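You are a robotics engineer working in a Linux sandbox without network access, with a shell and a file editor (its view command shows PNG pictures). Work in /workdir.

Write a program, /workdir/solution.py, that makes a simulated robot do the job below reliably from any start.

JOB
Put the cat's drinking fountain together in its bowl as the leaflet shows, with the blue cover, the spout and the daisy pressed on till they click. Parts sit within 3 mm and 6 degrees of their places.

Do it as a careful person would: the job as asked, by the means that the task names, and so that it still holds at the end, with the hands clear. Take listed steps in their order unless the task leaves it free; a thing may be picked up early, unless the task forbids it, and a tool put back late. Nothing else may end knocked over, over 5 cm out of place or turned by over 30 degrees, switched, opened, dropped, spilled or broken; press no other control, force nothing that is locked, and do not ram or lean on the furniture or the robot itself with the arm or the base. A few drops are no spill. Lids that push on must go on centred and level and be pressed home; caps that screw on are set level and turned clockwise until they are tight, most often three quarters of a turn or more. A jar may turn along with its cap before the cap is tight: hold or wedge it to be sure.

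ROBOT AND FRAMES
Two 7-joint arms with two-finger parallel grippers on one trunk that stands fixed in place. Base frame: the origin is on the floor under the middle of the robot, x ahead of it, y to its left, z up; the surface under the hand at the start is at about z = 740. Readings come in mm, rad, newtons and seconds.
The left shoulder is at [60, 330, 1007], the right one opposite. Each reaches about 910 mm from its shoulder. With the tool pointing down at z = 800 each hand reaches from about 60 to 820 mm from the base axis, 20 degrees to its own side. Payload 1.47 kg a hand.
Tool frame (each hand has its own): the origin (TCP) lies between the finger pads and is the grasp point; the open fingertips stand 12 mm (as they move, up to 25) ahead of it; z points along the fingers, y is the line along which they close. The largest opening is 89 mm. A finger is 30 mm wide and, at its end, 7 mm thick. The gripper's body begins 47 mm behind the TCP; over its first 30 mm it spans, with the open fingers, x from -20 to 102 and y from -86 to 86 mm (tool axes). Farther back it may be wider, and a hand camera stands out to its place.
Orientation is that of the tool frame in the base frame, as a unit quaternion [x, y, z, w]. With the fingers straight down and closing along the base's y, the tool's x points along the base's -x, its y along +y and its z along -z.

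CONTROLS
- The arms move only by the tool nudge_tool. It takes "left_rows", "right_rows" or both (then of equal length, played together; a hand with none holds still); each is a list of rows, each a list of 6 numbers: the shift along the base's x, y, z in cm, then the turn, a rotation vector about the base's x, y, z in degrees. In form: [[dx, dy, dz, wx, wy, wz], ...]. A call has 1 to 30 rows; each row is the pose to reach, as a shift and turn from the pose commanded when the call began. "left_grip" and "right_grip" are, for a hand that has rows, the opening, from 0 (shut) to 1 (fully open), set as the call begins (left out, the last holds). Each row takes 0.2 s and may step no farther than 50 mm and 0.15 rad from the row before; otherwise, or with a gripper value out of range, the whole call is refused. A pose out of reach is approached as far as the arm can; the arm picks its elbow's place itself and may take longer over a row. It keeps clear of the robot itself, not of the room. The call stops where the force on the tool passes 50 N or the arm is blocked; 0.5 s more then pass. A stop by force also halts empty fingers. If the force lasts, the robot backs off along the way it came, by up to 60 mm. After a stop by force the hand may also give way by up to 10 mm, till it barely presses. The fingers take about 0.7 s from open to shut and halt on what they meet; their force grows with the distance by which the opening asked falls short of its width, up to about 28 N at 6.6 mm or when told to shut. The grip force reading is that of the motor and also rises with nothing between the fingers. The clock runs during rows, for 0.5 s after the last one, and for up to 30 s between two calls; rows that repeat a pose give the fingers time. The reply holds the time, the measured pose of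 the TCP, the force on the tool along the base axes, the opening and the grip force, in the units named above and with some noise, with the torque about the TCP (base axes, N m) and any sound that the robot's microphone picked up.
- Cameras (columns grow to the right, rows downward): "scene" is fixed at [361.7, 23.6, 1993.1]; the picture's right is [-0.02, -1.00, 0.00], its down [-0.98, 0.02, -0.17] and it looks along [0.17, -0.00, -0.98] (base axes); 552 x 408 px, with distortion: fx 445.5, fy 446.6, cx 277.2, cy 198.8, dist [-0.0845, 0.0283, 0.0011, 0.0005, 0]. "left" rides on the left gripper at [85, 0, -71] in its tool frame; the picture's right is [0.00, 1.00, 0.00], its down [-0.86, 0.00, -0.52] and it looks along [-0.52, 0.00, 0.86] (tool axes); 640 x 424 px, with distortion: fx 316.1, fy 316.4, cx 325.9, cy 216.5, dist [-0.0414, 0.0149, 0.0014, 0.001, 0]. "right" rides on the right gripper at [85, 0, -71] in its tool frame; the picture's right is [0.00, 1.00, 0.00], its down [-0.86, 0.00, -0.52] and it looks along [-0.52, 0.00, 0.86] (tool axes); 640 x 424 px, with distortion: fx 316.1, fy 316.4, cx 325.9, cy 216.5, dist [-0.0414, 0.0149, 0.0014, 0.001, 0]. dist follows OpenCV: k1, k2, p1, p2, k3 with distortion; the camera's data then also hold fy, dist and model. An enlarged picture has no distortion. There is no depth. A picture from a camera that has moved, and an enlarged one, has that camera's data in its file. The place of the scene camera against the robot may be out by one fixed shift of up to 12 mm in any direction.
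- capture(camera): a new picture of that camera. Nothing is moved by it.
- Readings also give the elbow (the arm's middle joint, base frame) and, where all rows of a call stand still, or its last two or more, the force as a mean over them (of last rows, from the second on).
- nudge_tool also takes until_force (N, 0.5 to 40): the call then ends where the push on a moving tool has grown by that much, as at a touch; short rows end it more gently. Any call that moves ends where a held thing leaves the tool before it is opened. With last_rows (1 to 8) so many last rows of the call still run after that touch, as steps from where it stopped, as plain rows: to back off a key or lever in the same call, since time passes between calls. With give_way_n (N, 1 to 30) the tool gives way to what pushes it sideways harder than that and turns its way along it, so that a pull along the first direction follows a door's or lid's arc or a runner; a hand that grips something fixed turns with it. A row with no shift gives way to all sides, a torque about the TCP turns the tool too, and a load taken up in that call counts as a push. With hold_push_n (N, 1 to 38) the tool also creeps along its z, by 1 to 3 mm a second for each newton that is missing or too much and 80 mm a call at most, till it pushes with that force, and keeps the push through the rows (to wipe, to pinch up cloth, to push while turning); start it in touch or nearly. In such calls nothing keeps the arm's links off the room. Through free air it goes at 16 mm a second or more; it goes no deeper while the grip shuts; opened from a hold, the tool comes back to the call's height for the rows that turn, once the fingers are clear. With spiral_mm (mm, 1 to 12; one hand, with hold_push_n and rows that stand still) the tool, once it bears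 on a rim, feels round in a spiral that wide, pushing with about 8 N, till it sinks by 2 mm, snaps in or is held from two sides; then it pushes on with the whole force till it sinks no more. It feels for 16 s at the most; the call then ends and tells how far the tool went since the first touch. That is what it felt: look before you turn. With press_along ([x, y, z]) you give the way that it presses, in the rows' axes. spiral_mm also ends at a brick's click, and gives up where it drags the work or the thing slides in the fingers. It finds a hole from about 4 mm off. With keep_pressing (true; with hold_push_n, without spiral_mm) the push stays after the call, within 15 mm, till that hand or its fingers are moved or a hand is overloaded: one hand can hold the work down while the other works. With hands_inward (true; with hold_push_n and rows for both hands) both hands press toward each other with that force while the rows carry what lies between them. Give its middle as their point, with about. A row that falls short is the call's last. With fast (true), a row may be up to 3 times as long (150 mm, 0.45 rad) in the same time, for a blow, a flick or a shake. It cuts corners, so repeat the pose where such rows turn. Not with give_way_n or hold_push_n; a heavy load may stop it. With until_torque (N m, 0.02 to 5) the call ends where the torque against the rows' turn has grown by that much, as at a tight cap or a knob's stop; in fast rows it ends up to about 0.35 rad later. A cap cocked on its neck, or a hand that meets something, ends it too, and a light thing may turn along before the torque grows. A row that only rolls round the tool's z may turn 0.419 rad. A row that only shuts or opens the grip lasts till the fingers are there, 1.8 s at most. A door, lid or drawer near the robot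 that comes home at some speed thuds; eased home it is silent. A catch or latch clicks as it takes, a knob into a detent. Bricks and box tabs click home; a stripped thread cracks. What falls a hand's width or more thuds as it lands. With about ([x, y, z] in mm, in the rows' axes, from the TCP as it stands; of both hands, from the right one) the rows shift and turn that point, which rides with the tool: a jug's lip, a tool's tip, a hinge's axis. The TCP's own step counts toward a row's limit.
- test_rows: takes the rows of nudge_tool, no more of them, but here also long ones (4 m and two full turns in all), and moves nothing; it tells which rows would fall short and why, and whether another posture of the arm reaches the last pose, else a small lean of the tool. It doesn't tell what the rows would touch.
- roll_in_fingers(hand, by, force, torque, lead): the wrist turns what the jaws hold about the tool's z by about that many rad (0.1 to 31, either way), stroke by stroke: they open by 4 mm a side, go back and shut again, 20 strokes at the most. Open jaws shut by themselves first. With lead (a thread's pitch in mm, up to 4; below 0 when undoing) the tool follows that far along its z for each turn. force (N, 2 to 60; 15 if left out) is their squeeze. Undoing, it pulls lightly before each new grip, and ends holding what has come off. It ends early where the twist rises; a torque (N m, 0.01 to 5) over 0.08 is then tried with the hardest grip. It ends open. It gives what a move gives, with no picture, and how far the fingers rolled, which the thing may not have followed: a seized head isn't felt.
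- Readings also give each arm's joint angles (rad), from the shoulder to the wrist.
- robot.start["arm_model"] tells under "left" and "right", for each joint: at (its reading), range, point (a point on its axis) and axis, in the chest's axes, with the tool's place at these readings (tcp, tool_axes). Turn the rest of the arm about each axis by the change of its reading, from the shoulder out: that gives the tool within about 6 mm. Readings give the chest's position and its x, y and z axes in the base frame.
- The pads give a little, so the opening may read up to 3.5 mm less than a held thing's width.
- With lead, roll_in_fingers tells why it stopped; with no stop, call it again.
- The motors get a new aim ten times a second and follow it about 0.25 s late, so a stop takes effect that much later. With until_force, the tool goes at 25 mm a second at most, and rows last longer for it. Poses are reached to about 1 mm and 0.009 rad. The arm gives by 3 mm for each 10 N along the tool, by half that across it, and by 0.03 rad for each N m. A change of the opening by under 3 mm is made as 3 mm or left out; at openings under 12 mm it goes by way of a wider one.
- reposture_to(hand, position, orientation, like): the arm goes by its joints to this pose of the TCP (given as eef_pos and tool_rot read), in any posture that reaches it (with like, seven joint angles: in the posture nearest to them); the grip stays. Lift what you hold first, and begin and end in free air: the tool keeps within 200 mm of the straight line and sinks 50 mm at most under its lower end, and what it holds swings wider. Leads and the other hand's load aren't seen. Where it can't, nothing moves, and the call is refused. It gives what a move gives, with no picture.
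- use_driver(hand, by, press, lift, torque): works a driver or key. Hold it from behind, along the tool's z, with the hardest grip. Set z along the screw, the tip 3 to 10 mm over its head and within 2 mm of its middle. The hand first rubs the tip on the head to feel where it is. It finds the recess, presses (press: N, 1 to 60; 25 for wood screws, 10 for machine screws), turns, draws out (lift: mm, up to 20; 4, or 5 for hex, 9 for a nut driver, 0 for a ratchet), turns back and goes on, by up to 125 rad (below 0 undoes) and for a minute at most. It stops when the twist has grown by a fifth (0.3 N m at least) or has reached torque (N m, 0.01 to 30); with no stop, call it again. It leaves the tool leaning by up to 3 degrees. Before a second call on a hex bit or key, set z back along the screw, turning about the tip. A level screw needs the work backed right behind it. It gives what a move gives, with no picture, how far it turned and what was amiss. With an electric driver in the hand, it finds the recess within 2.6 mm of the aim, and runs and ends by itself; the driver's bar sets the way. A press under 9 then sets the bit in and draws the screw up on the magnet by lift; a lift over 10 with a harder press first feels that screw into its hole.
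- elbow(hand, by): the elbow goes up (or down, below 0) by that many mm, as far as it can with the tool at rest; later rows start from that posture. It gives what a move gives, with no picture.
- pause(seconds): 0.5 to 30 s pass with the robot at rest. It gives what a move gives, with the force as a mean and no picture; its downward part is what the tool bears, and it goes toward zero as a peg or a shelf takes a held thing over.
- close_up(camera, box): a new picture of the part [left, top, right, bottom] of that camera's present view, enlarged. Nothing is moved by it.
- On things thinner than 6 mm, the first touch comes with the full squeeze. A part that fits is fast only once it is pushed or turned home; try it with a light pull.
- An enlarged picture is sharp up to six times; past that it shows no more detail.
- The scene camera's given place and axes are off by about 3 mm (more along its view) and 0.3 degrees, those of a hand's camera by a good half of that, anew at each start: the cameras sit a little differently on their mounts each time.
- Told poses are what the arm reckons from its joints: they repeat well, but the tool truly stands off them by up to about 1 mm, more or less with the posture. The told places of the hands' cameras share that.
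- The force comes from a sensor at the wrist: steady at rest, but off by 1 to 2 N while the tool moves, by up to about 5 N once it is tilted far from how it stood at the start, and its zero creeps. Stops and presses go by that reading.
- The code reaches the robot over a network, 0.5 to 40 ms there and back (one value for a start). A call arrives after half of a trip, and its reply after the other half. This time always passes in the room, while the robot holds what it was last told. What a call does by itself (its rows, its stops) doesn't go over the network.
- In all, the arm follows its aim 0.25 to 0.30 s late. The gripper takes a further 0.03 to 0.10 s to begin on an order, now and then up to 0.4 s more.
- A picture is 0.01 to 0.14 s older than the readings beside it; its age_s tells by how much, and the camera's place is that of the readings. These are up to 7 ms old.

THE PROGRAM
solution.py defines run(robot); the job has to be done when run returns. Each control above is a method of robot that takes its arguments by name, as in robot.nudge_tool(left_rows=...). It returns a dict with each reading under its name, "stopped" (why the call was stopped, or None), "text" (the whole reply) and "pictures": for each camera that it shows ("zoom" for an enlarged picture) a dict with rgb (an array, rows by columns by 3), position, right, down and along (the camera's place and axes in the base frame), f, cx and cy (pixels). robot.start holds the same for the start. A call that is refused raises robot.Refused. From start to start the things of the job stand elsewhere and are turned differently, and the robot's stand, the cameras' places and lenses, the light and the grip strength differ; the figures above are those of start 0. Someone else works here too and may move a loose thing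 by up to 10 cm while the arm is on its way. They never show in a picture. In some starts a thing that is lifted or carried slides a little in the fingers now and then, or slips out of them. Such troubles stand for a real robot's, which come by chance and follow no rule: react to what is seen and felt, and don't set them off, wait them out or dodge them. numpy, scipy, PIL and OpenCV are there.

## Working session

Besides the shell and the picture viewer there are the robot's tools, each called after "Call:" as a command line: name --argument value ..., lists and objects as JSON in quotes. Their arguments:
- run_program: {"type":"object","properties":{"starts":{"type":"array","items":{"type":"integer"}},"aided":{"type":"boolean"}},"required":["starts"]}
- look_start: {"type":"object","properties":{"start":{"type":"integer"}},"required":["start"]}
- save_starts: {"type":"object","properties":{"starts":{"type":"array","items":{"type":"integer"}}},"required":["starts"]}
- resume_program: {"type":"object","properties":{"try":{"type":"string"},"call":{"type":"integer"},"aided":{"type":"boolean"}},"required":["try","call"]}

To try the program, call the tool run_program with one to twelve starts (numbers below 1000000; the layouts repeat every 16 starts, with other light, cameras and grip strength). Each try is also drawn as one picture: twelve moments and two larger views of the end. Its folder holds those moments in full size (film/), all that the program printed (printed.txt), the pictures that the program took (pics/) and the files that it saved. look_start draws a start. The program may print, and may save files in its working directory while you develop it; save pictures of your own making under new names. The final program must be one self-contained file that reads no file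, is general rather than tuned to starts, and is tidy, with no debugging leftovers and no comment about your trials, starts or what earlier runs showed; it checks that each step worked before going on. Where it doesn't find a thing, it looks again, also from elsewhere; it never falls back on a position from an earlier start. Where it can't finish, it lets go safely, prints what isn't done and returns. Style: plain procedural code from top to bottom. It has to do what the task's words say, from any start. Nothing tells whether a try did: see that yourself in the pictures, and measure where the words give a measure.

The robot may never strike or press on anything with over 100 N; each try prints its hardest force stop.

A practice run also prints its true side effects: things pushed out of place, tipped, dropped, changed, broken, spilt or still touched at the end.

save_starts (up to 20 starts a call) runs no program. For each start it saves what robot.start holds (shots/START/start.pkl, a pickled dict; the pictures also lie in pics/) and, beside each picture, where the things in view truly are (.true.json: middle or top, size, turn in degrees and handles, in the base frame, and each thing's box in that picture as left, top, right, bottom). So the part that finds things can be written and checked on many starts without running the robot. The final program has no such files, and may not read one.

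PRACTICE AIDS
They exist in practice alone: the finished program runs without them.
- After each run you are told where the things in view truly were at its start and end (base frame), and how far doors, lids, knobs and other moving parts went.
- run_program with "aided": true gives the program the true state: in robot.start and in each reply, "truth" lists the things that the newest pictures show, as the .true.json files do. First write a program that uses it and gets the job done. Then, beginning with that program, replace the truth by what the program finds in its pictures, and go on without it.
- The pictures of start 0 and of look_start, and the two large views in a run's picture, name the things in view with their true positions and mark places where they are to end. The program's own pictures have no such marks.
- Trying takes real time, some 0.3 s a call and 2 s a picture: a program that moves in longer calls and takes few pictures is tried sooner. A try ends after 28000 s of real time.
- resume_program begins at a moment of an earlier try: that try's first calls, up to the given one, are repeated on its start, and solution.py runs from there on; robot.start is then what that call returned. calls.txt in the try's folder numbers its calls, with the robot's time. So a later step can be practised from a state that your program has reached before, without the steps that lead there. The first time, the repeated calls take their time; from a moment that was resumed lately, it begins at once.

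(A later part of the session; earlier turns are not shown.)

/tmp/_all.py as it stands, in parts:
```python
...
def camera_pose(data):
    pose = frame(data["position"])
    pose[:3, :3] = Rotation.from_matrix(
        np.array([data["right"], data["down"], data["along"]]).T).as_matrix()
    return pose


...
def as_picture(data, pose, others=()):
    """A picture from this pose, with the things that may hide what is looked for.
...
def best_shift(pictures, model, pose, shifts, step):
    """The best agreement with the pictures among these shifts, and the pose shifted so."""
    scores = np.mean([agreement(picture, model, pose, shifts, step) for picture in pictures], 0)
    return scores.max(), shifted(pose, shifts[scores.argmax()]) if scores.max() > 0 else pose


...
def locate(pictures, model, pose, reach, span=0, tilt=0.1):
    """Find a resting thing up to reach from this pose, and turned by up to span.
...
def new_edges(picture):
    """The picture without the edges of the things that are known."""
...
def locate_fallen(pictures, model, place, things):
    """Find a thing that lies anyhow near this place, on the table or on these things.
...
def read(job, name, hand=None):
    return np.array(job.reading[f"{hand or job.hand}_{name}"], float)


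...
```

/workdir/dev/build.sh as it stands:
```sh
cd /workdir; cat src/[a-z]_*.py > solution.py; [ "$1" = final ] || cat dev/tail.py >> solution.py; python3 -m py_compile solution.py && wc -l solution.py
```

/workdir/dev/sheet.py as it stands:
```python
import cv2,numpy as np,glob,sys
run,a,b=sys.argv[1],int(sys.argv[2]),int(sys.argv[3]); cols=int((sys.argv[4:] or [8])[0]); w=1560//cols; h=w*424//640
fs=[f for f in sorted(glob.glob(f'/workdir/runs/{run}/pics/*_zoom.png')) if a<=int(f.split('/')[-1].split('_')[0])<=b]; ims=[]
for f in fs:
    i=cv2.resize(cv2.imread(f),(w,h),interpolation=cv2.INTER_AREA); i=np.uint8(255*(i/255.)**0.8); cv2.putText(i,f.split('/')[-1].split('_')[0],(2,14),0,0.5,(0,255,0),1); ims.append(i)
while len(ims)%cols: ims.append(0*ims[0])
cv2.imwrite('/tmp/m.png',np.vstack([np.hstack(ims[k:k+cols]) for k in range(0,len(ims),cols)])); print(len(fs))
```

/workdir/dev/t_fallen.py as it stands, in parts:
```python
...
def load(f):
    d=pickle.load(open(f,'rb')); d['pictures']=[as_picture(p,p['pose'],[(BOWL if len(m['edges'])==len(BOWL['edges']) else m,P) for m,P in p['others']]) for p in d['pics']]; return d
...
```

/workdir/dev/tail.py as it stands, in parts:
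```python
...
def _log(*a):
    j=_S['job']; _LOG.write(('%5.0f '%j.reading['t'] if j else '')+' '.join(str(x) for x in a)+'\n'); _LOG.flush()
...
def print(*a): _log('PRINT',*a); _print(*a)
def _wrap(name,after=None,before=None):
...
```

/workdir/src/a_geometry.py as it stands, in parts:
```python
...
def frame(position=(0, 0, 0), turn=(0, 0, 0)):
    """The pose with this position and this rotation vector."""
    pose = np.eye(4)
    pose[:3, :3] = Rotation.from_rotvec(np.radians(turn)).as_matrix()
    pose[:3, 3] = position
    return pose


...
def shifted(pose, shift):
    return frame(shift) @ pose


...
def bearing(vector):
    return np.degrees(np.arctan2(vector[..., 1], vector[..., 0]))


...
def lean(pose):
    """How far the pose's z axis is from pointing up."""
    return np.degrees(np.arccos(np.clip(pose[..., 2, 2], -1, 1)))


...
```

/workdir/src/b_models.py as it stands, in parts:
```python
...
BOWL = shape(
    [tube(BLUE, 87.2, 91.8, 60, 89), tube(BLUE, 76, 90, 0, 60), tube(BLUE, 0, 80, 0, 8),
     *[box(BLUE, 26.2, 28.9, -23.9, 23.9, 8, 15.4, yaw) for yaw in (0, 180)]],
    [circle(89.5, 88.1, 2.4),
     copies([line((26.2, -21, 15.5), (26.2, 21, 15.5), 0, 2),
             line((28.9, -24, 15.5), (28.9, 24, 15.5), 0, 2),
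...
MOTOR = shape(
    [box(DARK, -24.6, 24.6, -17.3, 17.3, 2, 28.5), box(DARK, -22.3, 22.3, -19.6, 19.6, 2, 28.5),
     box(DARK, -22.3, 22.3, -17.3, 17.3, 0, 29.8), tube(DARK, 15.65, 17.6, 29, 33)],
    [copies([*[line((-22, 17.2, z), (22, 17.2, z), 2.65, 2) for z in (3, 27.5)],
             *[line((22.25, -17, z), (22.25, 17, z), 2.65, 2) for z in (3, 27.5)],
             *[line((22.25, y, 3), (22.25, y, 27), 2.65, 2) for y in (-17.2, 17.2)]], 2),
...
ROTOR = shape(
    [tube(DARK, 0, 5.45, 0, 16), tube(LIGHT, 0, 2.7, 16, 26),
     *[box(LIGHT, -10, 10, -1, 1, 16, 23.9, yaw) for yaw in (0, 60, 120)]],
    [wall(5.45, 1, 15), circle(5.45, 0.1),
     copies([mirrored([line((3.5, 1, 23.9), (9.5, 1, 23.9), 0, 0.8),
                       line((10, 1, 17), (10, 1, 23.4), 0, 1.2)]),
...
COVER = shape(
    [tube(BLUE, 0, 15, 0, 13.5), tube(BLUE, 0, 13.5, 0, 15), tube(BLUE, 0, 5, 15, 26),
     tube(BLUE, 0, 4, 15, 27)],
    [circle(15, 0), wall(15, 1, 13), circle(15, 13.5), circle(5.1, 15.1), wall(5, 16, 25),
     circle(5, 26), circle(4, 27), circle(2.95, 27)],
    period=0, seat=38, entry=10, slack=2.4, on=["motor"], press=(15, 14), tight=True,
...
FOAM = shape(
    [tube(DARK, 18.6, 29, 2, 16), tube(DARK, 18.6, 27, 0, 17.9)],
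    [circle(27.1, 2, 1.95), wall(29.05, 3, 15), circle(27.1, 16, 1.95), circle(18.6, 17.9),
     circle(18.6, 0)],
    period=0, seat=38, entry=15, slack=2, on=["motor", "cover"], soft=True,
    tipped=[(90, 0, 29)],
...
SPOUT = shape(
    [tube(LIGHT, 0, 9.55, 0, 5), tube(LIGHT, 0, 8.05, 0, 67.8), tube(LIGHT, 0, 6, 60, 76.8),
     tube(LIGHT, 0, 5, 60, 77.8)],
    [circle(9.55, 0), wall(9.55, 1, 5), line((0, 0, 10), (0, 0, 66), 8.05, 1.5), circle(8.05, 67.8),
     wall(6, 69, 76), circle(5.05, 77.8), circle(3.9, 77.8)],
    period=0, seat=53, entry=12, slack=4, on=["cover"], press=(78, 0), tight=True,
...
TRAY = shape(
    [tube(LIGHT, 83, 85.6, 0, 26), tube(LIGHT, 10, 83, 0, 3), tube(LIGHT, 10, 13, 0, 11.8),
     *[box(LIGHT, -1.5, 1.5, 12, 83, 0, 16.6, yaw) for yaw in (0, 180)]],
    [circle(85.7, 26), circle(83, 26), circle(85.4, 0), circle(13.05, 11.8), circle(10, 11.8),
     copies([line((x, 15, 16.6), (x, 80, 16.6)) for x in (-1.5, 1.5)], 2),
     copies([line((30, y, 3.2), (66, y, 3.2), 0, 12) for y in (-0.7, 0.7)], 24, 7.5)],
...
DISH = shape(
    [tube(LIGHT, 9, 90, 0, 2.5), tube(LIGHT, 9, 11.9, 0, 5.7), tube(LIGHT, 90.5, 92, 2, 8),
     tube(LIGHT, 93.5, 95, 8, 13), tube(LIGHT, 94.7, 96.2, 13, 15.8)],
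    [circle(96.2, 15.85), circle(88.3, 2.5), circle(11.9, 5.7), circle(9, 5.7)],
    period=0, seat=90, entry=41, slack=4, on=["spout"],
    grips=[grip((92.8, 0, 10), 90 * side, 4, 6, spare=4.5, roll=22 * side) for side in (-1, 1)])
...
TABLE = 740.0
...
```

View /tmp/m.png

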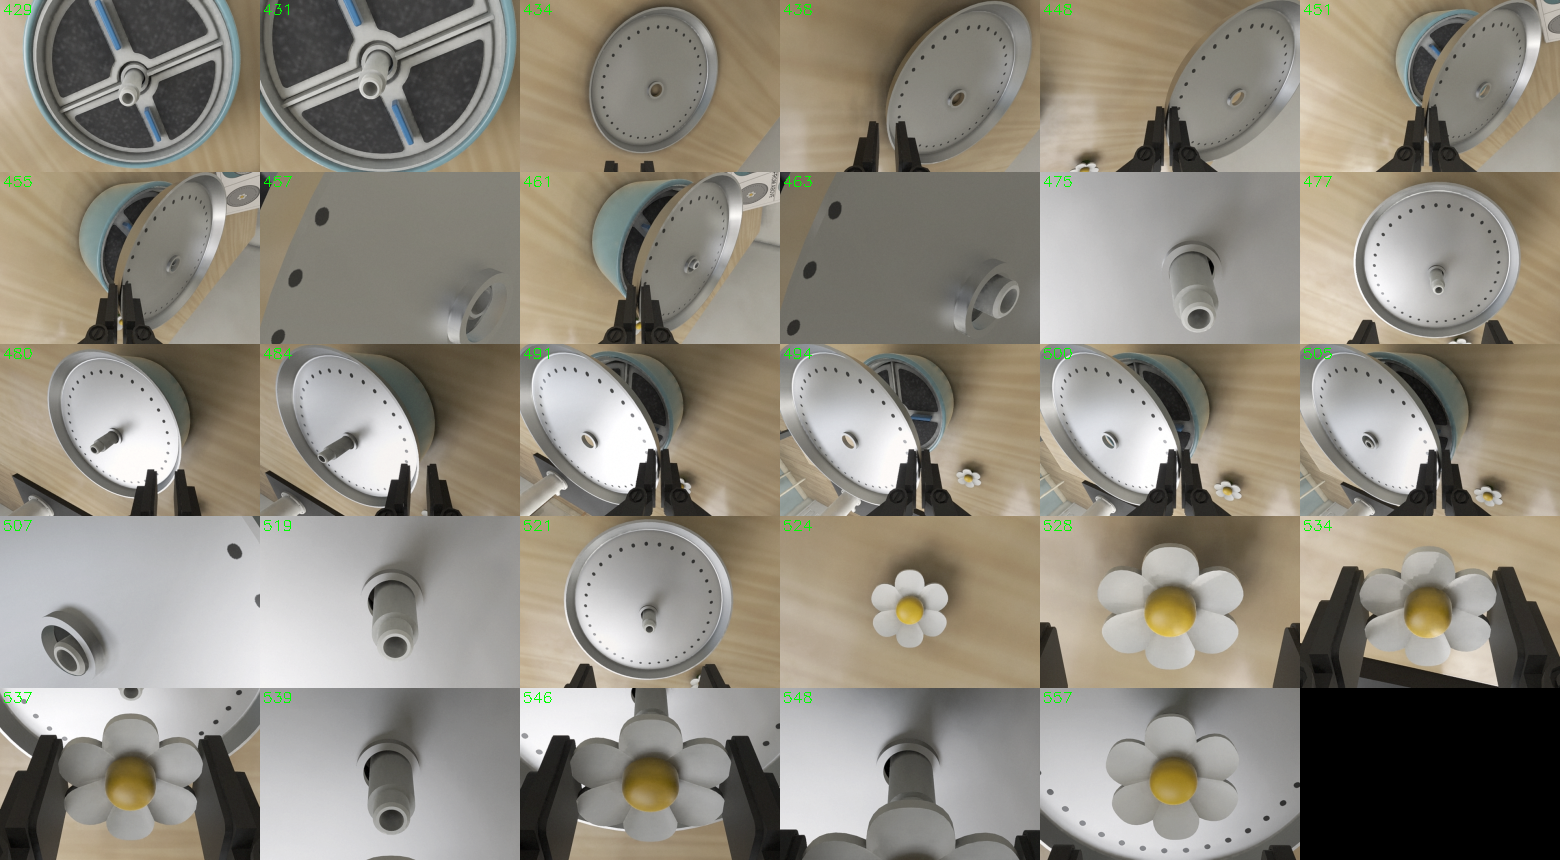

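```bash
cd /workdir; ls runs | tail -70 | tr '\n' ' '; grep -h "took foam\|took daisy" runs/04[0-9]*/log.txt | cut -c1-60 | sort -k3,3 | awk '{print $3,$(NF-7),$(NF-6),$(NF-5),$(NF-4),$(NF-3),$(NF-2)}' | head -80; grep -h "measure dish" runs/04[0-9]*/log.txt | grep -v "true d.* z 74" | cut -c1-200 | tail -40
```

```text
034_start121 034_start122 034_start123 035_start2000 035_start2001 035_start2002 035_start2003 035_start2004 035_start2005 035_start2006 035_start2007 036_start2001 036_start2002 036_start2003 040_start2002 040_start3056 041_start2001 041_start2002 041_start3006 041_start3039 041_start3044 041_start3047 041_start3049 041_start3056 042_start2001 043_start2001 044_start2001 045_start2001 046_start2001 047_start2001 048_start10 048_start100 048_start101 048_start113 048_start122 048_start3044 049_start5000 049_start5001 049_start5002 049_start5003 049_start5004 049_start5005 049_start5006 049_start5007 049_start5008 049_start5009 049_start5010 049_start5011 050_start5012 050_start5013 050_start5014 050_start5015 050_start5016 050_start5017 050_start5018 050_start5019 050_start5020 050_start5021 050_start5022 050_start5023 051_start5024 051_start5025 051_start5026 051_start5027 051_start5028 051_start5029 051_start5030 051_start5031 051_start5032 051_start5033 daisy gap 48.8 in hand [ 0.8
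daisy daisy gap 48.8 in hand [-0.3
daisy daisy gap 48.5 in hand [-0.5
daisy gap 48.4 in hand [-0.6 -0.
daisy daisy gap 48.4 in hand [-9.2
daisy daisy gap 48.5 in hand [-15.8
daisy daisy gap 48.5 in hand [-0.4
daisy gap 48.3 in hand [ 0.2
daisy daisy gap 48.4 in hand [-1.
daisy daisy gap 47.9 in hand [-9.2
daisy daisy gap 48.0 in hand [-0.5
daisy daisy gap 48.3 in hand [-0.1
daisy daisy gap 47.9 in hand [-0.3
daisy gap 46.9 in hand [ 0.1
foam ring gap 53.3 in hand [-0.6
foam gap 53.6 in hand [ 5.2
foam gap 53.6 in hand [ 5.
foam ring gap 53.2 in hand [-0.8
foam ring gap 53.3 in hand [-0.3
foam ring gap 53.5 in hand [-3.8
foam gap 53.2 in hand [ 0.2
foam ring gap 53.6 in hand [-8.2
foam ring gap 53.2 in hand [-0.1
foam ring gap 53.2 in hand [-0.1
foam ring gap 53.3 in hand [-1.
foam ring gap 53.5 in hand [-0.3
foam ring gap 53.5 in hand [-0.2
foam ring gap 53.1 in hand [-0.2
  761   measure dish #151 q 0.82 n 457  [631.2  -0.9 830.6] yaw 31.7 lean 0.1 moved [ 1.7 -0.1  0.6] | true d [0.2 0. ] z 830.0 yaw 123.0 tilt 0
  774   measure dish #152 q 0.84 n 422  [631.   -1.1 829.7] yaw 31.7 lean 0.1 moved [-0.2 -0.2 -0.3] | true d [ 0.  -0.2] z 830.0 yaw 123.0 tilt 0
  826   measure dish #154 q 0.85 n 435  [630.2 -49.5 829.8] yaw 46.0 lean 1.4 moved [ 0.5 -0.4 -0.2] | true d [1.  0.5] z 830.0 yaw -59.0 tilt 0
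  792   measure dish #150 q 0.69 n 423  [630.5  50.2 830.1] yaw 46.7 lean 0.3 moved [ 0.9 -0.9  0.1] | true d [0.5 1.1] z 830.0 yaw 66.0 tilt 0
  805   measure dish #151 q 0.85 n 421  [631.7  49.3 829.9] yaw 46.7 lean 0.0 moved [ 1.2 -0.9 -0.1] | true d [1.7 0.3] z 830.0 yaw 66.0 tilt 0
  810   measure dish #154 q 0.78 n 447  [631.7   1.2 830.5] yaw 44.4 lean 0.4 moved [ 0.6 -0.3  0.5] | true d [0.6 1.1] z 830.0 yaw 94.0 tilt 0
  899   measure dish #173 q 0.03 n 399 #174 q 0.04 n 407 #175 q 0.04 n 399  None moved  
  997   measure dish #196 q 0.85 n 453  [630.3  98.2 829.9] yaw 29.9 lean 0.1 moved [ 0.9 -0.9 -0.1] | true d [ 0.4 -1.8] z 830.0 yaw 95.0 tilt 0
  709   measure dish #147 q 0.78 n 437  [629.5  -0.8 829.9] yaw 30.1 lean 0.2 moved [ 0.5 -1.  -0.1] | true d [-0.5  0.2] z 830.0 yaw -73.0 tilt 0
  678   measure dish #145 q 0.82 n 394  [631.6  51.4 829.5] yaw 30.5 lean 1.4 moved [ 1.1  0.1 -0.5] | true d [0.3 1.4] z 830.0 yaw 109.0 tilt 0
  691   measure dish #146 q 0.84 n 419  [631.3  49.7 829.8] yaw 30.5 lean 0.0 moved [-0.3 -1.7 -0.2] | true d [ 0.3 -0.3] z 830.0 yaw 109.0 tilt 0
  738   measure dish #147 q 0.79 n 449  [631.4  -0.2 830. ] yaw 1.1 lean 0.4 moved [ 0.6 -0.1  0. ] | true d [0.4 0.8] z 830.0 yaw 31.0 tilt 0
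  696   measure dish #151 q 0.85 n 428  [629.7  99.4 830. ] yaw 46.4 lean 0.0 moved [ 0.  -0.2 -0. ] | true d [0.7 0.4] z 830.0 yaw -121.0 tilt 0
  737   measure dish #151 q 0.92 n 449  [631.6  98.4 830.3] yaw 30.5 lean 0.5 moved [ 0.5 -1.   0.3] | true d [ 1.6 -0.6] z 830.0 yaw 99.0 tilt 0
  681   measure dish #146 q 0.87 n 447  [630.8 102.3 830.3] yaw 29.5 lean 0.2 moved [1.  0.8 0.3] | true d [0.8 0.3] z 830.0 yaw 47.0 tilt 0
  732   measure dish #155 q 0.87 n 454  [631.3   0.6 830.3] yaw 31.1 lean 0.5 moved [ 1.2 -0.1  0.3] | true d [1.2 0.6] z 830.0 yaw 123.0 tilt 0
  744   measure dish #156 q 0.86 n 422  [630.8  -1.8 830.3] yaw 31.1 lean 0.0 moved [-0.4 -2.5  0.3] | true d [ 0.8 -1.8] z 830.0 yaw 123.0 tilt 0
  660   measure dish #144 q 0.88 n 456  [630.8  97.9 830.1] yaw 46.1 lean 0.2 moved [ 1.6 -0.4  0.1] | true d [-0.2 -1.1] z 830.0 yaw -121.0 tilt 0
  965   measure dish #185 q 0.84 n 451  [630.3  98.7 830.2] yaw 30.9 lean 0.1 moved [ 1.3 -1.   0.2] | true d [ 0.3 -1.3] z 830.0 yaw 95.0 tilt 0
```

```bash
cd /workdir; cat dev/t_fallen.py; cat dev/ed.py; cat dev/lg.sh; cat runs/051_start5024/pics/331_zoom.json; python3 dev/sheet.py 051_start5024 250 340 6; ls runs/*/fallen*.pkl | wc -l; ls runs/*/fallen*.pkl | head -80 | tr '\n' ' '
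```

```text
exec(open('/workdir/dev/lib.py').read())
import time
def load(f):
    d=pickle.load(open(f,'rb')); d['pictures']=[as_picture(p,p['pose'],[(BOWL if len(m['edges'])==len(BOWL['edges']) else m,P) for m,P in p['others']]) for p in d['pics']]; return d
if __name__=='__main__':
    d=load(sys.argv[1]); ims=[]
    for n in sys.argv[2:] or [d['name']]:
        n=[m for m in MODELS if m.startswith(n)][0]; t=time.time(); P,q=locate_fallen(d['pictures'],MODELS[n],d['place'],d['things'])
        print(n,'%.2f'%q,middle_of(MODELS[n],P),'lean %.0f'%lean(P),[len(outline(p,MODELS[n],P)[0]) for p in d['pictures']],'%.0fs'%(time.time()-t),flush=True)
        ims+=[label(overlay(p,[(MODELS[n],P)],s=1),'%s %.2f'%(n,q)) for p in d['pictures']]
    sheet(ims,min(4,len(ims)),w=400 if len(ims)>2 else 700)
def sub(path,pairs):
    path='/workdir/'+path; s=open(path).read()
    for a,b in pairs:
        assert a in s,(path,a[:70]); s=s.replace(a,b)
    open(path,'w').write(s)
def put(path,start,end,text):
    path='/workdir/'+path; s=open(path).read(); a=s.index(start); b=s.index(end,a+1) if end else len(s)
    open(path,'w').write(s[:a]+text+s[b:])
# usage: lg.sh run from [to]
f=$(ls -d /workdir/runs/$1 | head -1)/log.txt
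sed -n "/$2/,/${3:-ZZZZ}/p" $f | sed -e 's/stopped in row.*heard/heard/' -e 's/ \[.stopped in row.*//' -e 's/stopped in row \([0-9]*\) ([a-z]* hand): the force on the tool changed/touch \1/' -e 's/  */ /g' -e 's/\[ /[/g' -e 's/\. / /g' -e 's/None \[\]//' | cut -c1-165
{"position": [711.4, -28.6, 1002.3], "right": [-0.332, -0.9433, 0.0009], "down": [-0.8072, 0.2846, 0.5171], "along": [-0.488, 0.1709, -0.8559], "f": 399.5, "cx": 375.3, "cy": 283.3, "age_s": 0.02}33
100
runs/027_start3/fallen001.pkl runs/031_start107/fallen183.pkl runs/031_start107/fallen188.pkl runs/031_start107/fallen193.pkl runs/031_start110/fallen243.pkl runs/036_start2001/fallen117.pkl runs/036_start2001/fallen119.pkl runs/036_start2001/fallen121.pkl runs/036_start2001/fallen123.pkl runs/036_start2001/fallen125.pkl runs/036_start2002/fallen004.pkl runs/036_start2002/fallen011.pkl runs/036_start2002/fallen018.pkl runs/036_start2002/fallen025.pkl runs/036_start2002/fallen032.pkl runs/036_start2002/fallen039.pkl runs/036_start2002/fallen078.pkl runs/036_start2002/fallen080.pkl runs/036_start2002/fallen082.pkl runs/036_start2002/fallen084.pkl runs/036_start2002/fallen086.pkl runs/036_start2002/fallen088.pkl runs/036_start2002/fallen090.pkl runs/036_start2002/fallen092.pkl runs/036_start2002/fallen094.pkl runs/036_start2002/fallen096.pkl runs/036_start2002/fallen098.pkl runs/036_start2002/fallen100.pkl runs/036_start2002/fallen106.pkl runs/036_start2002/fallen108.pkl runs/036_start2002/fallen110.pkl runs/036_start2002/fallen112.pkl runs/036_start2002/fallen114.pkl runs/036_start2002/fallen116.pkl runs/036_start2002/fallen118.pkl runs/036_start2002/fallen120.pkl runs/036_start2002/fallen122.pkl runs/036_start2002/fallen124.pkl runs/036_start2002/fallen126.pkl runs/036_start2002/fallen128.pkl runs/036_start2002/fallen134.pkl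 runs/036_start2002/fallen136.pkl runs/036_start2002/fallen138.pkl runs/036_start2002/fallen140.pkl runs/036_start2002/fallen142.pkl runs/036_start2002/fallen144.pkl runs/036_start2002/fallen146.pkl runs/036_start2002/fallen148.pkl runs/036_start2002/fallen150.pkl runs/036_start2002/fallen152.pkl runs/036_start2002/fallen154.pkl runs/036_start2002/fallen156.pkl runs/036_start2002/fallen162.pkl runs/036_start2002/fallen164.pkl runs/036_start2002/fallen166.pkl runs/036_start2002/fallen168.pkl runs/036_start2002/fallen170.pkl runs/036_start2002/fallen172.pkl runs/036_start2002/fallen174.pkl runs/036_start2002/fallen176.pkl runs/036_start2002/fallen178.pkl runs/036_start2002/fallen180.pkl runs/036_start2002/fallen182.pkl runs/036_start2002/fallen184.pkl runs/036_start2002/fallen191.pkl runs/036_start2002/fallen193.pkl runs/036_start2002/fallen195.pkl runs/036_start2002/fallen197.pkl runs/036_start2002/fallen199.pkl runs/036_start2002/fallen201.pkl runs/036_start2002/fallen203.pkl runs/036_start2002/fallen205.pkl runs/036_start2002/fallen207.pkl runs/036_start2002/fallen209.pkl runs/036_start2002/fallen211.pkl runs/036_start2002/fallen213.pkl runs/036_start2002/fallen220.pkl runs/036_start2002/fallen222.pkl runs/036_start2002/fallen224.pkl runs/036_start2002/fallen226.pkl 
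```

View /tmp/m.png

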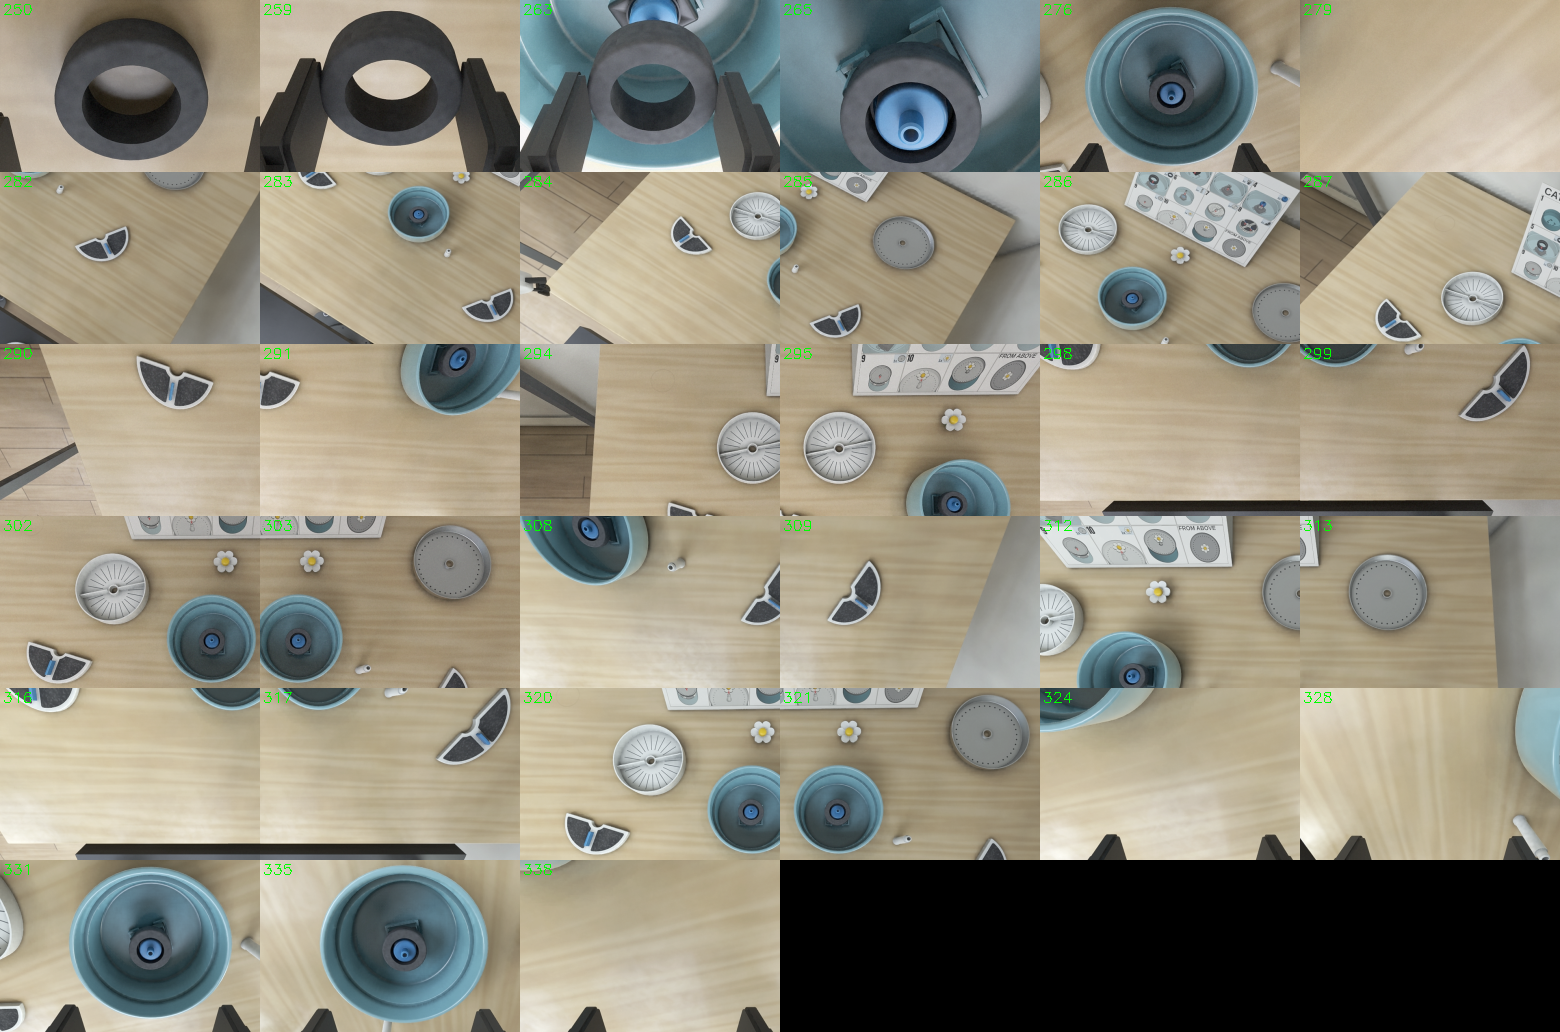

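```bash
cd /workdir; cat dev/lib.py; cat > dev/t_seat.py <<'E'
exec(open('/workdir/dev/lib.py').read())
import json,time
def pic(run,n,others):
    d=json.load(open(f'/workdir/runs/{run}/pics/{n:03d}_zoom.json')); d['rgb']=cv2.imread(f'/workdir/runs/{run}/pics/{n:03d}_zoom.png')[:,:,::-1]
    return as_picture(d,camera_pose(d),others)
run='051_start5024'
b=frame([680,-50,TABLE])
p=pic(run,331,())
best=None
B,q=locate([p],BOWL,b,8,90); print(B[:3,3],bearing(B[:,0]),q)
things=[(BOWL,B),(MOTOR,shifted(B,8*Z)),(ROTOR,shifted(B,22*Z)),(COVER,shifted(B,38*Z))]
ps=[pic(run,n,things) for n in (331,335)]
P,q=locate_fallen(ps,FOAM,np.r_[B[:2,3],TABLE+60],things); print(P[:3,3],lean(P),q)
for pp in ([ps[0]],[ps[1]],ps):
    P,q=locate(pp,FOAM,shifted(B,38*Z),5,0,2); print('seat',P[:3,3],lean(P),q,best_shift([new_edges(o) for o in pp],FOAM,P,np.zeros((1,3)),0.5)[0])
E
python3 dev/t_seat.py
```

```text
import glob,pickle,json,sys,os
_s=''.join(open(f).read() for f in sorted(glob.glob('/workdir/src/[a-z]_*.py')))
open('/tmp/_all.py','w').write(_s)
exec(compile(_s,'/tmp/_all.py','exec'))
np.set_printoptions(precision=2,suppress=True,linewidth=200)
NOM=np.eye(4); NOM[:3,:3]=Rotation.from_matrix(np.array([[0,1,0],[-0.8561,0,-0.5169],[-0.5169,0,0.8561]]).T).as_matrix(); NOM[:3,3]=[85,0,-71]
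def overlay(pic,items,gamma=0.7,s=1.5):
    im=cv2.resize(np.uint8(255*(np.clip(pic['rgb'][:,:,::-1],0,255)/255.)**gamma),None,fx=s,fy=s,interpolation=cv2.INTER_CUBIC)
    for k,it in enumerate(items):
        P,a=outline(pic,*it)
        for u in (project(pic,P)+0.5)*s-0.5:
            cv2.circle(im,(int(round(u[0]*16)),int(round(u[1]*16))),14,[(0,0,255),(0,255,0),(0,255,255),(255,0,255)][k%4],-1,cv2.LINE_AA,4)
    return im
def sheet(ims,cols,path='/tmp/m.png',w=None):
    if w: ims=[cv2.resize(i,(w,int(i.shape[0]*w/i.shape[1])),interpolation=cv2.INTER_AREA) for i in ims]
    H=max(i.shape[0] for i in ims); W=max(i.shape[1] for i in ims)
    out=np.zeros((H*((len(ims)+cols-1)//cols),W*cols,3),np.uint8)
    for k,i in enumerate(ims): out[k//cols*H:k//cols*H+i.shape[0],k%cols*W:k%cols*W+i.shape[1]]=i
    cv2.imwrite(path,out)
def label(im,t):
    cv2.putText(im,t,(4,22),0,0.7,(0,0,0),4); cv2.putText(im,t,(4,22),0,0.7,(255,255,255),1); return im
def bundle(views,make,par,free,iters=6,win=(1.0,0.7,0.5,0.4,0.3,0.3),psig=2.0):
    """views: dict(pic,key,pose(expected),doubt,others,arg); par: dict; refines par and one pose per key"""
    par=dict(par); p0=dict(par); keys=list(dict.fromkeys(v['key'] for v in views))
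    cur={v['key']:v.get('init',v['pose']).copy() for v in views}; n=len(free); N=n+6*len(keys)
    def pts(m,pose,pic):
        eye,edges=pic['pose'][:3,3],m['edges']
        points,along,radius=apply(pose,edges[:,:3]),edges[:,3:6]@pose[:3,:3].T,edges[:,6:]
        side=np.cross(along,eye-points); share=np.clip(radius/np.maximum(length(side),1e-6)[:,None],-1,1); side=unit(side)
        return points+radius*(side*np.sqrt(1-share**2)+np.cross(side,along)*share)
    for w in win:
        H=np.zeros((N,N)); g=np.zeros(N); tot=[]
        for v in views:
            pic=v['pic']; pose=cur[v['key']]; m=make(par,v.get('arg')); k=n+6*keys.index(v['key'])
            P,ac=outline(pic,m,pose,v.get('others',()))
            if len(P)<10: continue
            A=pts(m,pose,pic); idx=np.array([np.argmin(length(A-p)) for p in P])
            sc=pixels_per_mm(pic,P.mean(0)); px=project(pic,P); W=max(2.5,w*sc)
            off,cl=nearest_edges(pic,px,ac,W)
            E=np.zeros((len(P),N)); ax=v.get('axes',np.eye(3))
            for j,name in enumerate(free):
                for e in (1e-3,-1e-3):
                    m2=make({**par,name:par[name]+e},v.get('arg'))
                    if len(m2['edges'])==len(m['edges']):
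                        d=pts(m2,pose,pic)[idx]-P
                        if np.abs(d).max()<0.1: E[:,j]=((project(pic,P+d)-px)*ac).sum(1)/e; break
            for j,mv in enumerate([a+0*P for a in ax.T]+[np.cross(np.radians(a),P-pose[:3,3]) for a in ax.T]):
                E[:,k+j]=((project(pic,P+mv/10)-px)*ac).sum(1)*10
            nz=0.3+0.05*sc; wt=cl/(1+(off/max(nz,0.5*W))**2)**2*min(1,100/len(P))/nz**2
            H+=E.T*wt@E; g+=E.T*wt@off; tot.append(np.mean((cl>0.5)&(np.abs(off)<0.8+0.1*sc)))
        done=set()
        for v in views:
            if v['key'] in done: continue
            done.add(v['key']); k=n+6*keys.index(v['key']); pose=cur[v['key']]; ax=v.get('axes',np.eye(3))
            st=1/np.square(v['doubt']); H[k:k+6,k:k+6]+=np.diag(st); g[k:k+6]-=st*np.r_[(pose-v['pose'])[:3,3]@ax,turn_between(v['pose'],pose)@ax]
        for j,name in enumerate(free): H[j,j]+=1/psig**2; g[j]-=(par[name]-p0[name])/psig**2
        d=np.linalg.solve(H,g)
        for j,name in enumerate(free): par[name]+=d[j]
        done=set()
        for v in views:
            if v['key'] in done: continue
            done.add(v['key']); k=n+6*keys.index(v['key']); ax=v.get('axes',np.eye(3)); cur[v['key']]=shifted(turned(cur[v['key']],ax@d[k+3:k+6]),ax@d[k:k+3])
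    sd=np.sqrt(np.diag(np.linalg.inv(H)))
    print(' '.join(f'{name}={par[name]:.2f}({sd[j]:.2f})' for j,name in enumerate(free)),'share',np.round(np.mean(tot),2))
    return par,cur
[671.61 -40.94 740.08] 61.930958714398905 0.18005540166204986
[733.74 -47.69 773.92] 109.01580226208421 0.4498413425512143
seat [670.99 -45.98 778.03] 0.6539542420765706 0.1956521739130435 0.0645359690454688
seat [669.92 -38.3  777.98] 0.9762862639983747 0.1198501872659176 0.04129207878161266
seat [676.36 -45.62 777.92] 0.32203714883717455 0.14534883720930233 0.0667352829460042
```

```bash
cd /workdir; sed -i 's/\[680,-50,TABLE\]/[630,0,TABLE]/' dev/t_seat.py; python3 dev/t_seat.py
```

```text
[631.68   1.75 740.  ] -23.272478548780445 0.6758893280632411
[587.31  26.13 807.72] 69.46469005369357 0.2919818916101113
seat [631.76   2.42 778.86] 0.4965390423200264 0.7744360902255639 0.26583658550047834
seat [626.29   1.57 777.62] 2.7514619456080234 0.8773946360153256 0.25831413578465756
seat [627.46   2.3  778.56] 0.6525819995373265 0.5347091932457786 0.19370755036761278
```

```bash
cd /workdir; cat > dev/t_5030.py <<'E'
exec(open('/workdir/dev/t_seat.py').read().split("run='051")[0])
run='051_start5030'
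b=frame([630,-50,TABLE])
for ns,nd in ((475,477),(519,521)):
    S,q=locate([pic(run,ns,[(DISH,shifted(b,90*Z))])],SPOUT,shifted(b,53*Z),7); print('spout',S[:3,3],q)
    for t in (2,0.1):
        D,q=locate([pic(run,nd,[(SPOUT,S)])],DISH,shifted(S,37*Z),5,0,t); print('  dish',t,D[:3,3],lean(D),q)
for n in (429,431): 
    D,q=locate([pic(run,n,[(BOWL,b),(SPOUT,shifted(b,53*Z))])],TRAY,shifted(b,60*Z),6,180); print('  tray',n,D[:3,3],bearing(D[:,0]),q)
for n in (477,480,484,521):
    D,q=locate([pic(run,n,[])],DISH,shifted(b,90*Z),8,0); print('  dish',n,D[:3,3],q)
for n in (539,548):
    S,q=locate([pic(run,n,[(DISH,shifted(b,90*Z))])],SPOUT,shifted(b,53*Z),7); print('spout',n,S[:3,3],q)
E
python3 dev/t_5030.py
```

```text
spout [634.65 -57.53 792.99] 0.3388888888888889
  dish 2 [629.46 -61.07 830.26] 0.20411269290472087 0.823960880195599
  dish 0.1 [629.43 -61.07 830.09] 0.029208959416391397 0.8288508557457213
spout [628.52 -54.68 793.03] 0.8626373626373627
  dish 2 [629.22 -53.32 830.42] 0.1190398410482806 0.8656387665198237
  dish 0.1 [629.14 -53.33 830.2 ] 0.03431713022112071 0.8631346578366446
  tray 429 [631.5  -50.27 800.07] 90.02744474585089 0.7804878048780488
  tray 431 [631.5  -50.35 800.04] -89.95720742200844 0.790268456375839
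  dish 477 [629.4 -61.1 830. ] 0.7749510763209393
  dish 480 [629.18 -60.99 830.11] 0.7162426614481409
  dish 484 [628.92 -60.45 830.  ] 0.663135593220339
  dish 521 [629.14 -53.33 830.18] 0.8043052837573386
spout 539 [628.41 -54.6  793.04] 0.8277777777777777
spout 548 [625.99 -54.53 793.01] 0.20555555555555555
```

```bash
cd /workdir; cat > dev/x_watch.py <<'E'

def _watch(r,j,*a,**k):
    if _S.get('watch'):
        T=j.robot._r.capture(camera='scene').get('truth') or []
        _log('   watch call',_S['calls'],'tool',read(j,'eef_pos'),'F',read(j,'force'),'M',read(j,'moment'),'gap',read(j,'finger_gap'),[(t['name'][:6],t['centre'],t['tilt']) for t in T if t['name'] in('fountain bowl','drinking dish','riser spout')])
_wrap('send',_watch)
_wrap('put_in',None,lambda j,g:_S.update(watch=j.held.name=='dish'))
_wrap('check_seat',lambda r,j,n:_S.update(watch=0))
E
sh dev/build.sh; cat dev/x_watch.py >> solution.py
```

```text
1856 solution.py
```

Call:
run_program --starts '[5030]' --aided true

```text
start 5030: the program ran to its end; ended at 837 s after 514 calls; force stops 0; side effects: none; picture: runs/052_start5030/film.png
truly, at the start (base frame, mm): cordless pump motor middle [721.0, 116.0, 756.0], turned 43.0 degrees; pump rotor middle [546.0, 85.0, 753.0], turned -147.0 degrees; foam ring middle [811.0, -45.0, 749.0], turned -117.0 degrees; filter tray middle [768.0, 337.0, 753.0], turned 115.0 degrees; carbon filter middle [433.0, -10.0, 752.0], turned 173.0 degrees; carbon filter middle [526.0, -347.0, 752.0], turned -28.0 degrees; drinking dish middle [745.0, -379.0, 748.0], turned 61.0 degrees; rotor cover middle [476.0, 342.0, 753.0], turned -38.0 degrees; riser spout middle [594.0, -195.0, 779.0], turned -65.0 degrees; plastic daisy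 middle [464.0, -206.0, 754.0], turned 109.0 degrees; fountain bowl middle [630.0, -50.0, 785.0], turned -90.0 degrees
truly, at the end (base frame, mm): cordless pump motor middle [630.0, -50.0, 764.0], turned 90.0 degrees; pump rotor middle [630.0, -50.0, 775.0], turned -150.0 degrees; foam ring middle [629.0, -50.0, 787.0], turned -116.0 degrees; filter tray middle [630.0, -50.0, 813.0], turned 90.0 degrees; carbon filter middle [630.0, -92.0, 815.0], turned -90.0 degrees; carbon filter middle [629.0, -8.0, 815.0], turned 90.0 degrees; drinking dish middle [630.0, -51.0, 838.0], turned 93.0 degrees; rotor cover middle [630.0, -50.0, 792.0], turned -67.0 degrees; riser spout middle [630.0, -50.0, 832.0], turned -50.0 degrees; plastic daisy middle [630.0, -50.0, 875.0], turned 90.0 degrees
Setback: the first filter slipped out of the fingers.
Setback: the dish slipped out of the fingers.
Setback: the dish slipped out of the fingers.
The fountain is together.
```

```bash
cd /workdir; sh dev/lg.sh 052_start5030 "PART dish" "PART daisy" | cut -c1-230; grep -n watch runs/052_start5030/log.txt | cut -c1-330 | tail -24
```

```text
 626 PART dish call 382 real 657
 626 plan 0.3s dish right final grip 1 w 4 13 [692.9 -294.2 769.3] beta 27 tilt 22 far 523 -> [630 -49 830.]
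 631 measure dish #134 q 0.80 n 511 [745.7 -379.2 740 ] yaw 0.0 lean 0.0 moved [2.5 2 -0 ] | true d [0.7 -0.2] z 740.0 yaw 61.0 tilt 0
 631 plan 0.3s dish right final grip 1 w 4 13 [719.6 -282.1 769.3] beta 11 tilt 22 far 574 -> [630 -49 830.]
 640 measure dish #135 q 0.72 n 416 [745.1 -379.8 740.2] yaw 0.0 lean 0.1 moved [-0.6 -0.6 0.2] | true d [0.1 -0.8] z 740.0 yaw 61.0 tilt 0
 646 took dish gap 4.9 in hand [-0.7 82.3 64.3]
 646 reply [719.6, -282.9, 912.7] F [0.1, -0.2, -0.4] gap 0.0 the held thing left the tool; the commanded ['heard: thud']
 649 PRINT Setback: the dish slipped out of the fingers.
 649 PART dish call 392 real 677
 655 view 3 [array([221.7, 112.1, 1920.1]), array([221.7, 112.1, 1920.1]), array([221.7, 112.1, 1920.1])] None
 655 survey 8s dish[748 -390.] dais[463 -206.]
 655 plan 0.3s dish right final grip 1 w 4 13 [721.8 -292.9 769.3] beta 12 tilt 22 far 574 -> [630 -49 830.]
 663 measure dish #136 q 0.81 n 511 #137 q 0.83 n 511 [750.3 -387.8 740.1] yaw -0.0 lean 0.2 moved [2.5 2.4 0.1] | true d [1.3 0.2] z 740.0 yaw 62.0 tilt 0
 663 plan 0.3s dish right final grip 1 w 4 13 [724.3 -290.7 769.7] beta 12 tilt 22 far 577 -> [630 -49 830.]
 671 measure dish #138 q 0.74 n 414 [750 -388.4 740.1] yaw -0.0 lean 0.1 moved [-0.3 -0.7 0.1] | true d [1 -0.4] z 740.0 yaw 62.0 tilt 0
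 678 took dish gap 4.3 in hand [-0.1 82.3 65.2]
 678 reply [724.1, -291.4, 914.4] F [0.1, 0.0, 0.0] gap 0.0 the held thing left the tool; the commanded []
 681 PRINT Setback: the dish slipped out of the fingers.
 681 PART dish call 411 real 707
 688 view 4 [array([221.7, 112.1, 1920.1]), array([221.7, 112.1, 1920.1]), array([221.7, 112.1, 1920.1])] None
 688 survey 8s dish[751 -400.] dais[463 -206.]
 688 plan 0.3s dish right final grip 1 w 4 13 [724.6 -302.4 769.4] beta 13 tilt 22 far 575 -> [630 -49 830.]
 695 measure dish #139 q 0.82 n 511 #140 q 0.83 n 511 [753.2 -397.5 740.2] yaw -0.0 lean 0.3 moved [2.6 2.1 0.2] | true d [1.1 -0.5] z 740.0 yaw 63.0 tilt 0
 695 plan 0.3s dish right final grip 1 w 4 13 [727 -300.4 769.6] beta 12 tilt 22 far 577 -> [630 -49 830.]
 703 measure dish #141 q 0.77 n 410 [752.9 -397.9 740.2] yaw -0.0 lean 0.1 moved [-0.2 -0.4 0.2] | true d [0.9 -0.9] z 740.0 yaw 63.0 tilt 0
 709 took dish gap 4.3 in hand [0.7 82.3 64.6]
 716 held #142 q 0.80 n 330 #143 q 0.80 n 331 #144 q 0.80 n 331 moved [-0.6 -0.5 0.6] [0.4 0.1 0.3] gap 4.3 | true d [0.8 -0.1] z 890.0 yaw 62.0 tilt 0
 722 watch call 433 tool [558.9 21.2 945.2] F [-0.1 0 -1 ] M [0.2 0.1 0 ] gap 4.3 [('drinki', [629.0, -50.0, 923.0], 1), ('riser ', [630.0, -50.0, 832.0], 0), ('foun
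 723 held #145 q 0.82 n 332 #146 q 0.82 n 332 #147 q 0.82 n 332 moved [0 0 0.] [0 0 0.] gap 4.3 | true d [0.4 0 ] z 913.0 yaw 93.0 tilt 1
 728 watch call 436 tool [558.1 21.7 907.6] F [0.3 -0.2 -1.1] M [0.2 0.1 0 ] gap 4.3 [('drinki', [628.0, -49.0, 886.0], 1), ('riser ', [630.0, -50.0, 832.0], 0), ('f
 729 held #148 q 0.80 n 332 #149 q 0.80 n 332 #150 q 0.80 n 332 moved [0 0 0.] [0 0 0.] gap 4.3 | true d [0.5 0 ] z 876.0 yaw 93.0 tilt 1
 732 watch call 439 tool [558.6 21 893.1] F [0.1 0 -1.3] M [0.1 0.1 0 ] gap 4.3 [('drinki', [629.0, -49.0, 871.0], 1), ('riser ', [630.0, -50.0, 832.0], 0), ('founta
 733 held #151 q 0.73 n 313 #152 q 0.73 n 313 #153 q 0.73 n 313 moved [0.1 -0.5 0.5] [0.5 0.1 -0 ] gap 4.9 | true d [1.1 -0.1] z 862.0 yaw 93.0 tilt 1
 736 measure spout #154 q 0.94 n 89 [630.3 -51.2 793.1] yaw 14.8 lean 0.0 moved [0.7 -1.8 0.1] | true d [0.3 -1.2] z 793.0 yaw -50.0 tilt 0
 737 watch call 444 tool [559.2 19.9 892.4] F [0.1 0 -1.3] M [0.2 0.1 0 ] gap 4.9 [('drinki', [629.0, -51.0, 871.0], 0), ('riser ', [630.0, -50.0, 832.0], 0), ('foun
 744 watch call 445 tool [559.2 19.7 864 ] F [0.1 0.1 -1 ] M [0.1 0.1 0 ] gap 4.9 [('drinki', [629.0, -51.0, 842.0], 0), ('riser ', [630.0, -50.0, 832.0], 0), ('foun
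 746 watch call 446 tool [559.6 20 859.4] F [0.2 -0.2 1.8] M [0.2 -0 0 ] gap 4.3 [('drinki', [630.0, -51.0, 838.0], 0), ('riser ', [630.0, -50.0, 832.0], 0), ('fount
 746 lowered to 0.3 off [0.4 0.2] F [0.2 -0.2 1.8]
 746 eased True 0.3
 747 watch call 447 tool [559.2 19.5 858.2] F [0.3 0 -0.1] M [0.1 0 0 ] gap 12.8 [('drinki', [630.0, -51.0, 838.0], 0), ('riser ', [630.0, -50.0, 832.0], 0), ('fount
 750 watch call 448 tool [551.1 27.8 885.8] F [0.1 -0.1 0.2] M [0.1 -0 0 ] gap 12.8 [('drinki', [630.0, -51.0, 838.0], 0), ('riser ', [630.0, -50.0, 832.0], 0), ('fo
 751 watch call 449 tool [551.5 28.1 921.1] F [0.1 -0.1 -0.1] M [0.1 -0 0 ] gap 12.8 [('drinki', [630.0, -51.0, 838.0], 0), ('riser ', [630.0, -50.0, 832.0], 0), ('f
 753 watch call 450 tool [630.2 -51.7 965 ] F [0.1 -0.1 0.2] M [0.1 -0 0 ] gap 69.9 [('drinki', [630.0, -51.0, 838.0], 0), ('riser ', [630.0, -50.0, 832.0], 0), ('fo
 754 measure spout #155 q 0.88 n 170 [630.3 -50 793 ] yaw 14.8 lean 0.0 moved [-0.1 1.2 0 ] | true d [0.3 0 ] z 793.0 yaw -50.0 tilt 0
 755 measure dish #156 q 0.80 n 441 [630.7 -50.6 830.1] yaw 30.0 lean 0.5 moved [0.4 -0.6 0.1] | true d [0.7 0.4] z 830.0 yaw 93.0 tilt 0
 755 PART daisy call 454 real 801
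204:  722    watch call 433 tool [558.9  21.2 945.2] F [-0.1  0.  -1. ] M [0.2 0.1 0. ] gap 4.3 [('drinki', [629.0, -50.0, 923.0], 1), ('riser ', [630.0, -50.0, 832.0], 0), ('founta', [630.0, -50.0, 785.0], 0)]
206:  728    watch call 436 tool [558.1  21.7 907.6] F [ 0.3 -0.2 -1.1] M [0.2 0.1 0. ] gap 4.3 [('drinki', [628.0, -49.0, 886.0], 1), ('riser ', [630.0, -50.0, 832.0], 0), ('founta', [630.0, -50.0, 785.0], 0)]
208:  732    watch call 439 tool [558.6  21.  893.1] F [ 0.1  0.  -1.3] M [0.1 0.1 0. ] gap 4.3 [('drinki', [629.0, -49.0, 871.0], 1), ('riser ', [630.0, -50.0, 832.0], 0), ('founta', [630.0, -50.0, 785.0], 0)]
211:  737    watch call 444 tool [559.2  19.9 892.4] F [ 0.1  0.  -1.3] M [0.2 0.1 0. ] gap 4.9 [('drinki', [629.0, -51.0, 871.0], 0), ('riser ', [630.0, -50.0, 832.0], 0), ('founta', [630.0, -50.0, 785.0], 0)]
212:  744    watch call 445 tool [559.2  19.7 864. ] F [ 0.1  0.1 -1. ] M [0.1 0.1 0. ] gap 4.9 [('drinki', [629.0, -51.0, 842.0], 0), ('riser ', [630.0, -50.0, 832.0], 0), ('founta', [630.0, -50.0, 785.0], 0)]
213:  746    watch call 446 tool [559.6  20.  859.4] F [ 0.2 -0.2  1.8] M [ 0.2 -0.   0. ] gap 4.3 [('drinki', [630.0, -51.0, 838.0], 0), ('riser ', [630.0, -50.0, 832.0], 0), ('founta', [630.0, -50.0, 785.0], 0)]
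216:  747    watch call 447 tool [559.2  19.5 858.2] F [ 0.3  0.  -0.1] M [0.1 0.  0. ] gap 12.8 [('drinki', [630.0, -51.0, 838.0], 0), ('riser ', [630.0, -50.0, 832.0], 0), ('founta', [630.0, -50.0, 785.0], 0)]
217:  750    watch call 448 tool [551.1  27.8 885.8] F [ 0.1 -0.1  0.2] M [ 0.1 -0.   0. ] gap 12.8 [('drinki', [630.0, -51.0, 838.0], 0), ('riser ', [630.0, -50.0, 832.0], 0), ('founta', [630.0, -50.0, 785.0], 0)]
218:  751    watch call 449 tool [551.5  28.1 921.1] F [ 0.1 -0.1 -0.1] M [ 0.1 -0.   0. ] gap 12.8 [('drinki', [630.0, -51.0, 838.0], 0), ('riser ', [630.0, -50.0, 832.0], 0), ('founta', [630.0, -50.0, 785.0], 0)]
219:  753    watch call 450 tool [630.2 -51.7 965. ] F [ 0.1 -0.1  0.2] M [ 0.1 -0.   0. ] gap 69.9 [('drinki', [630.0, -51.0, 838.0], 0), ('riser ', [630.0, -50.0, 832.0], 0), ('founta', [630.0, -50.0, 785.0], 0)]
```

```bash
cd /workdir; cat > dev/peek.py <<'E'
def run(robot):
    s=robot.start
    print({k:s[k] for k in s if k.startswith(('left_e','right_e','left_f','right_f','right_m','right_tool','stopped','t')) and k not in('text','truth')})
    print(s['text'][:300])
    r=robot.capture(camera='scene')
    print([(t['name'],t['centre'],t['tilt'],t['yaw']) for t in r['truth'] if t['name'] in('fountain bowl','drinking dish','riser spout')])
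    robot.capture(camera='right')
    raise SystemExit
E
cp dev/peek.py solution.py
```

```text
(no output)
```

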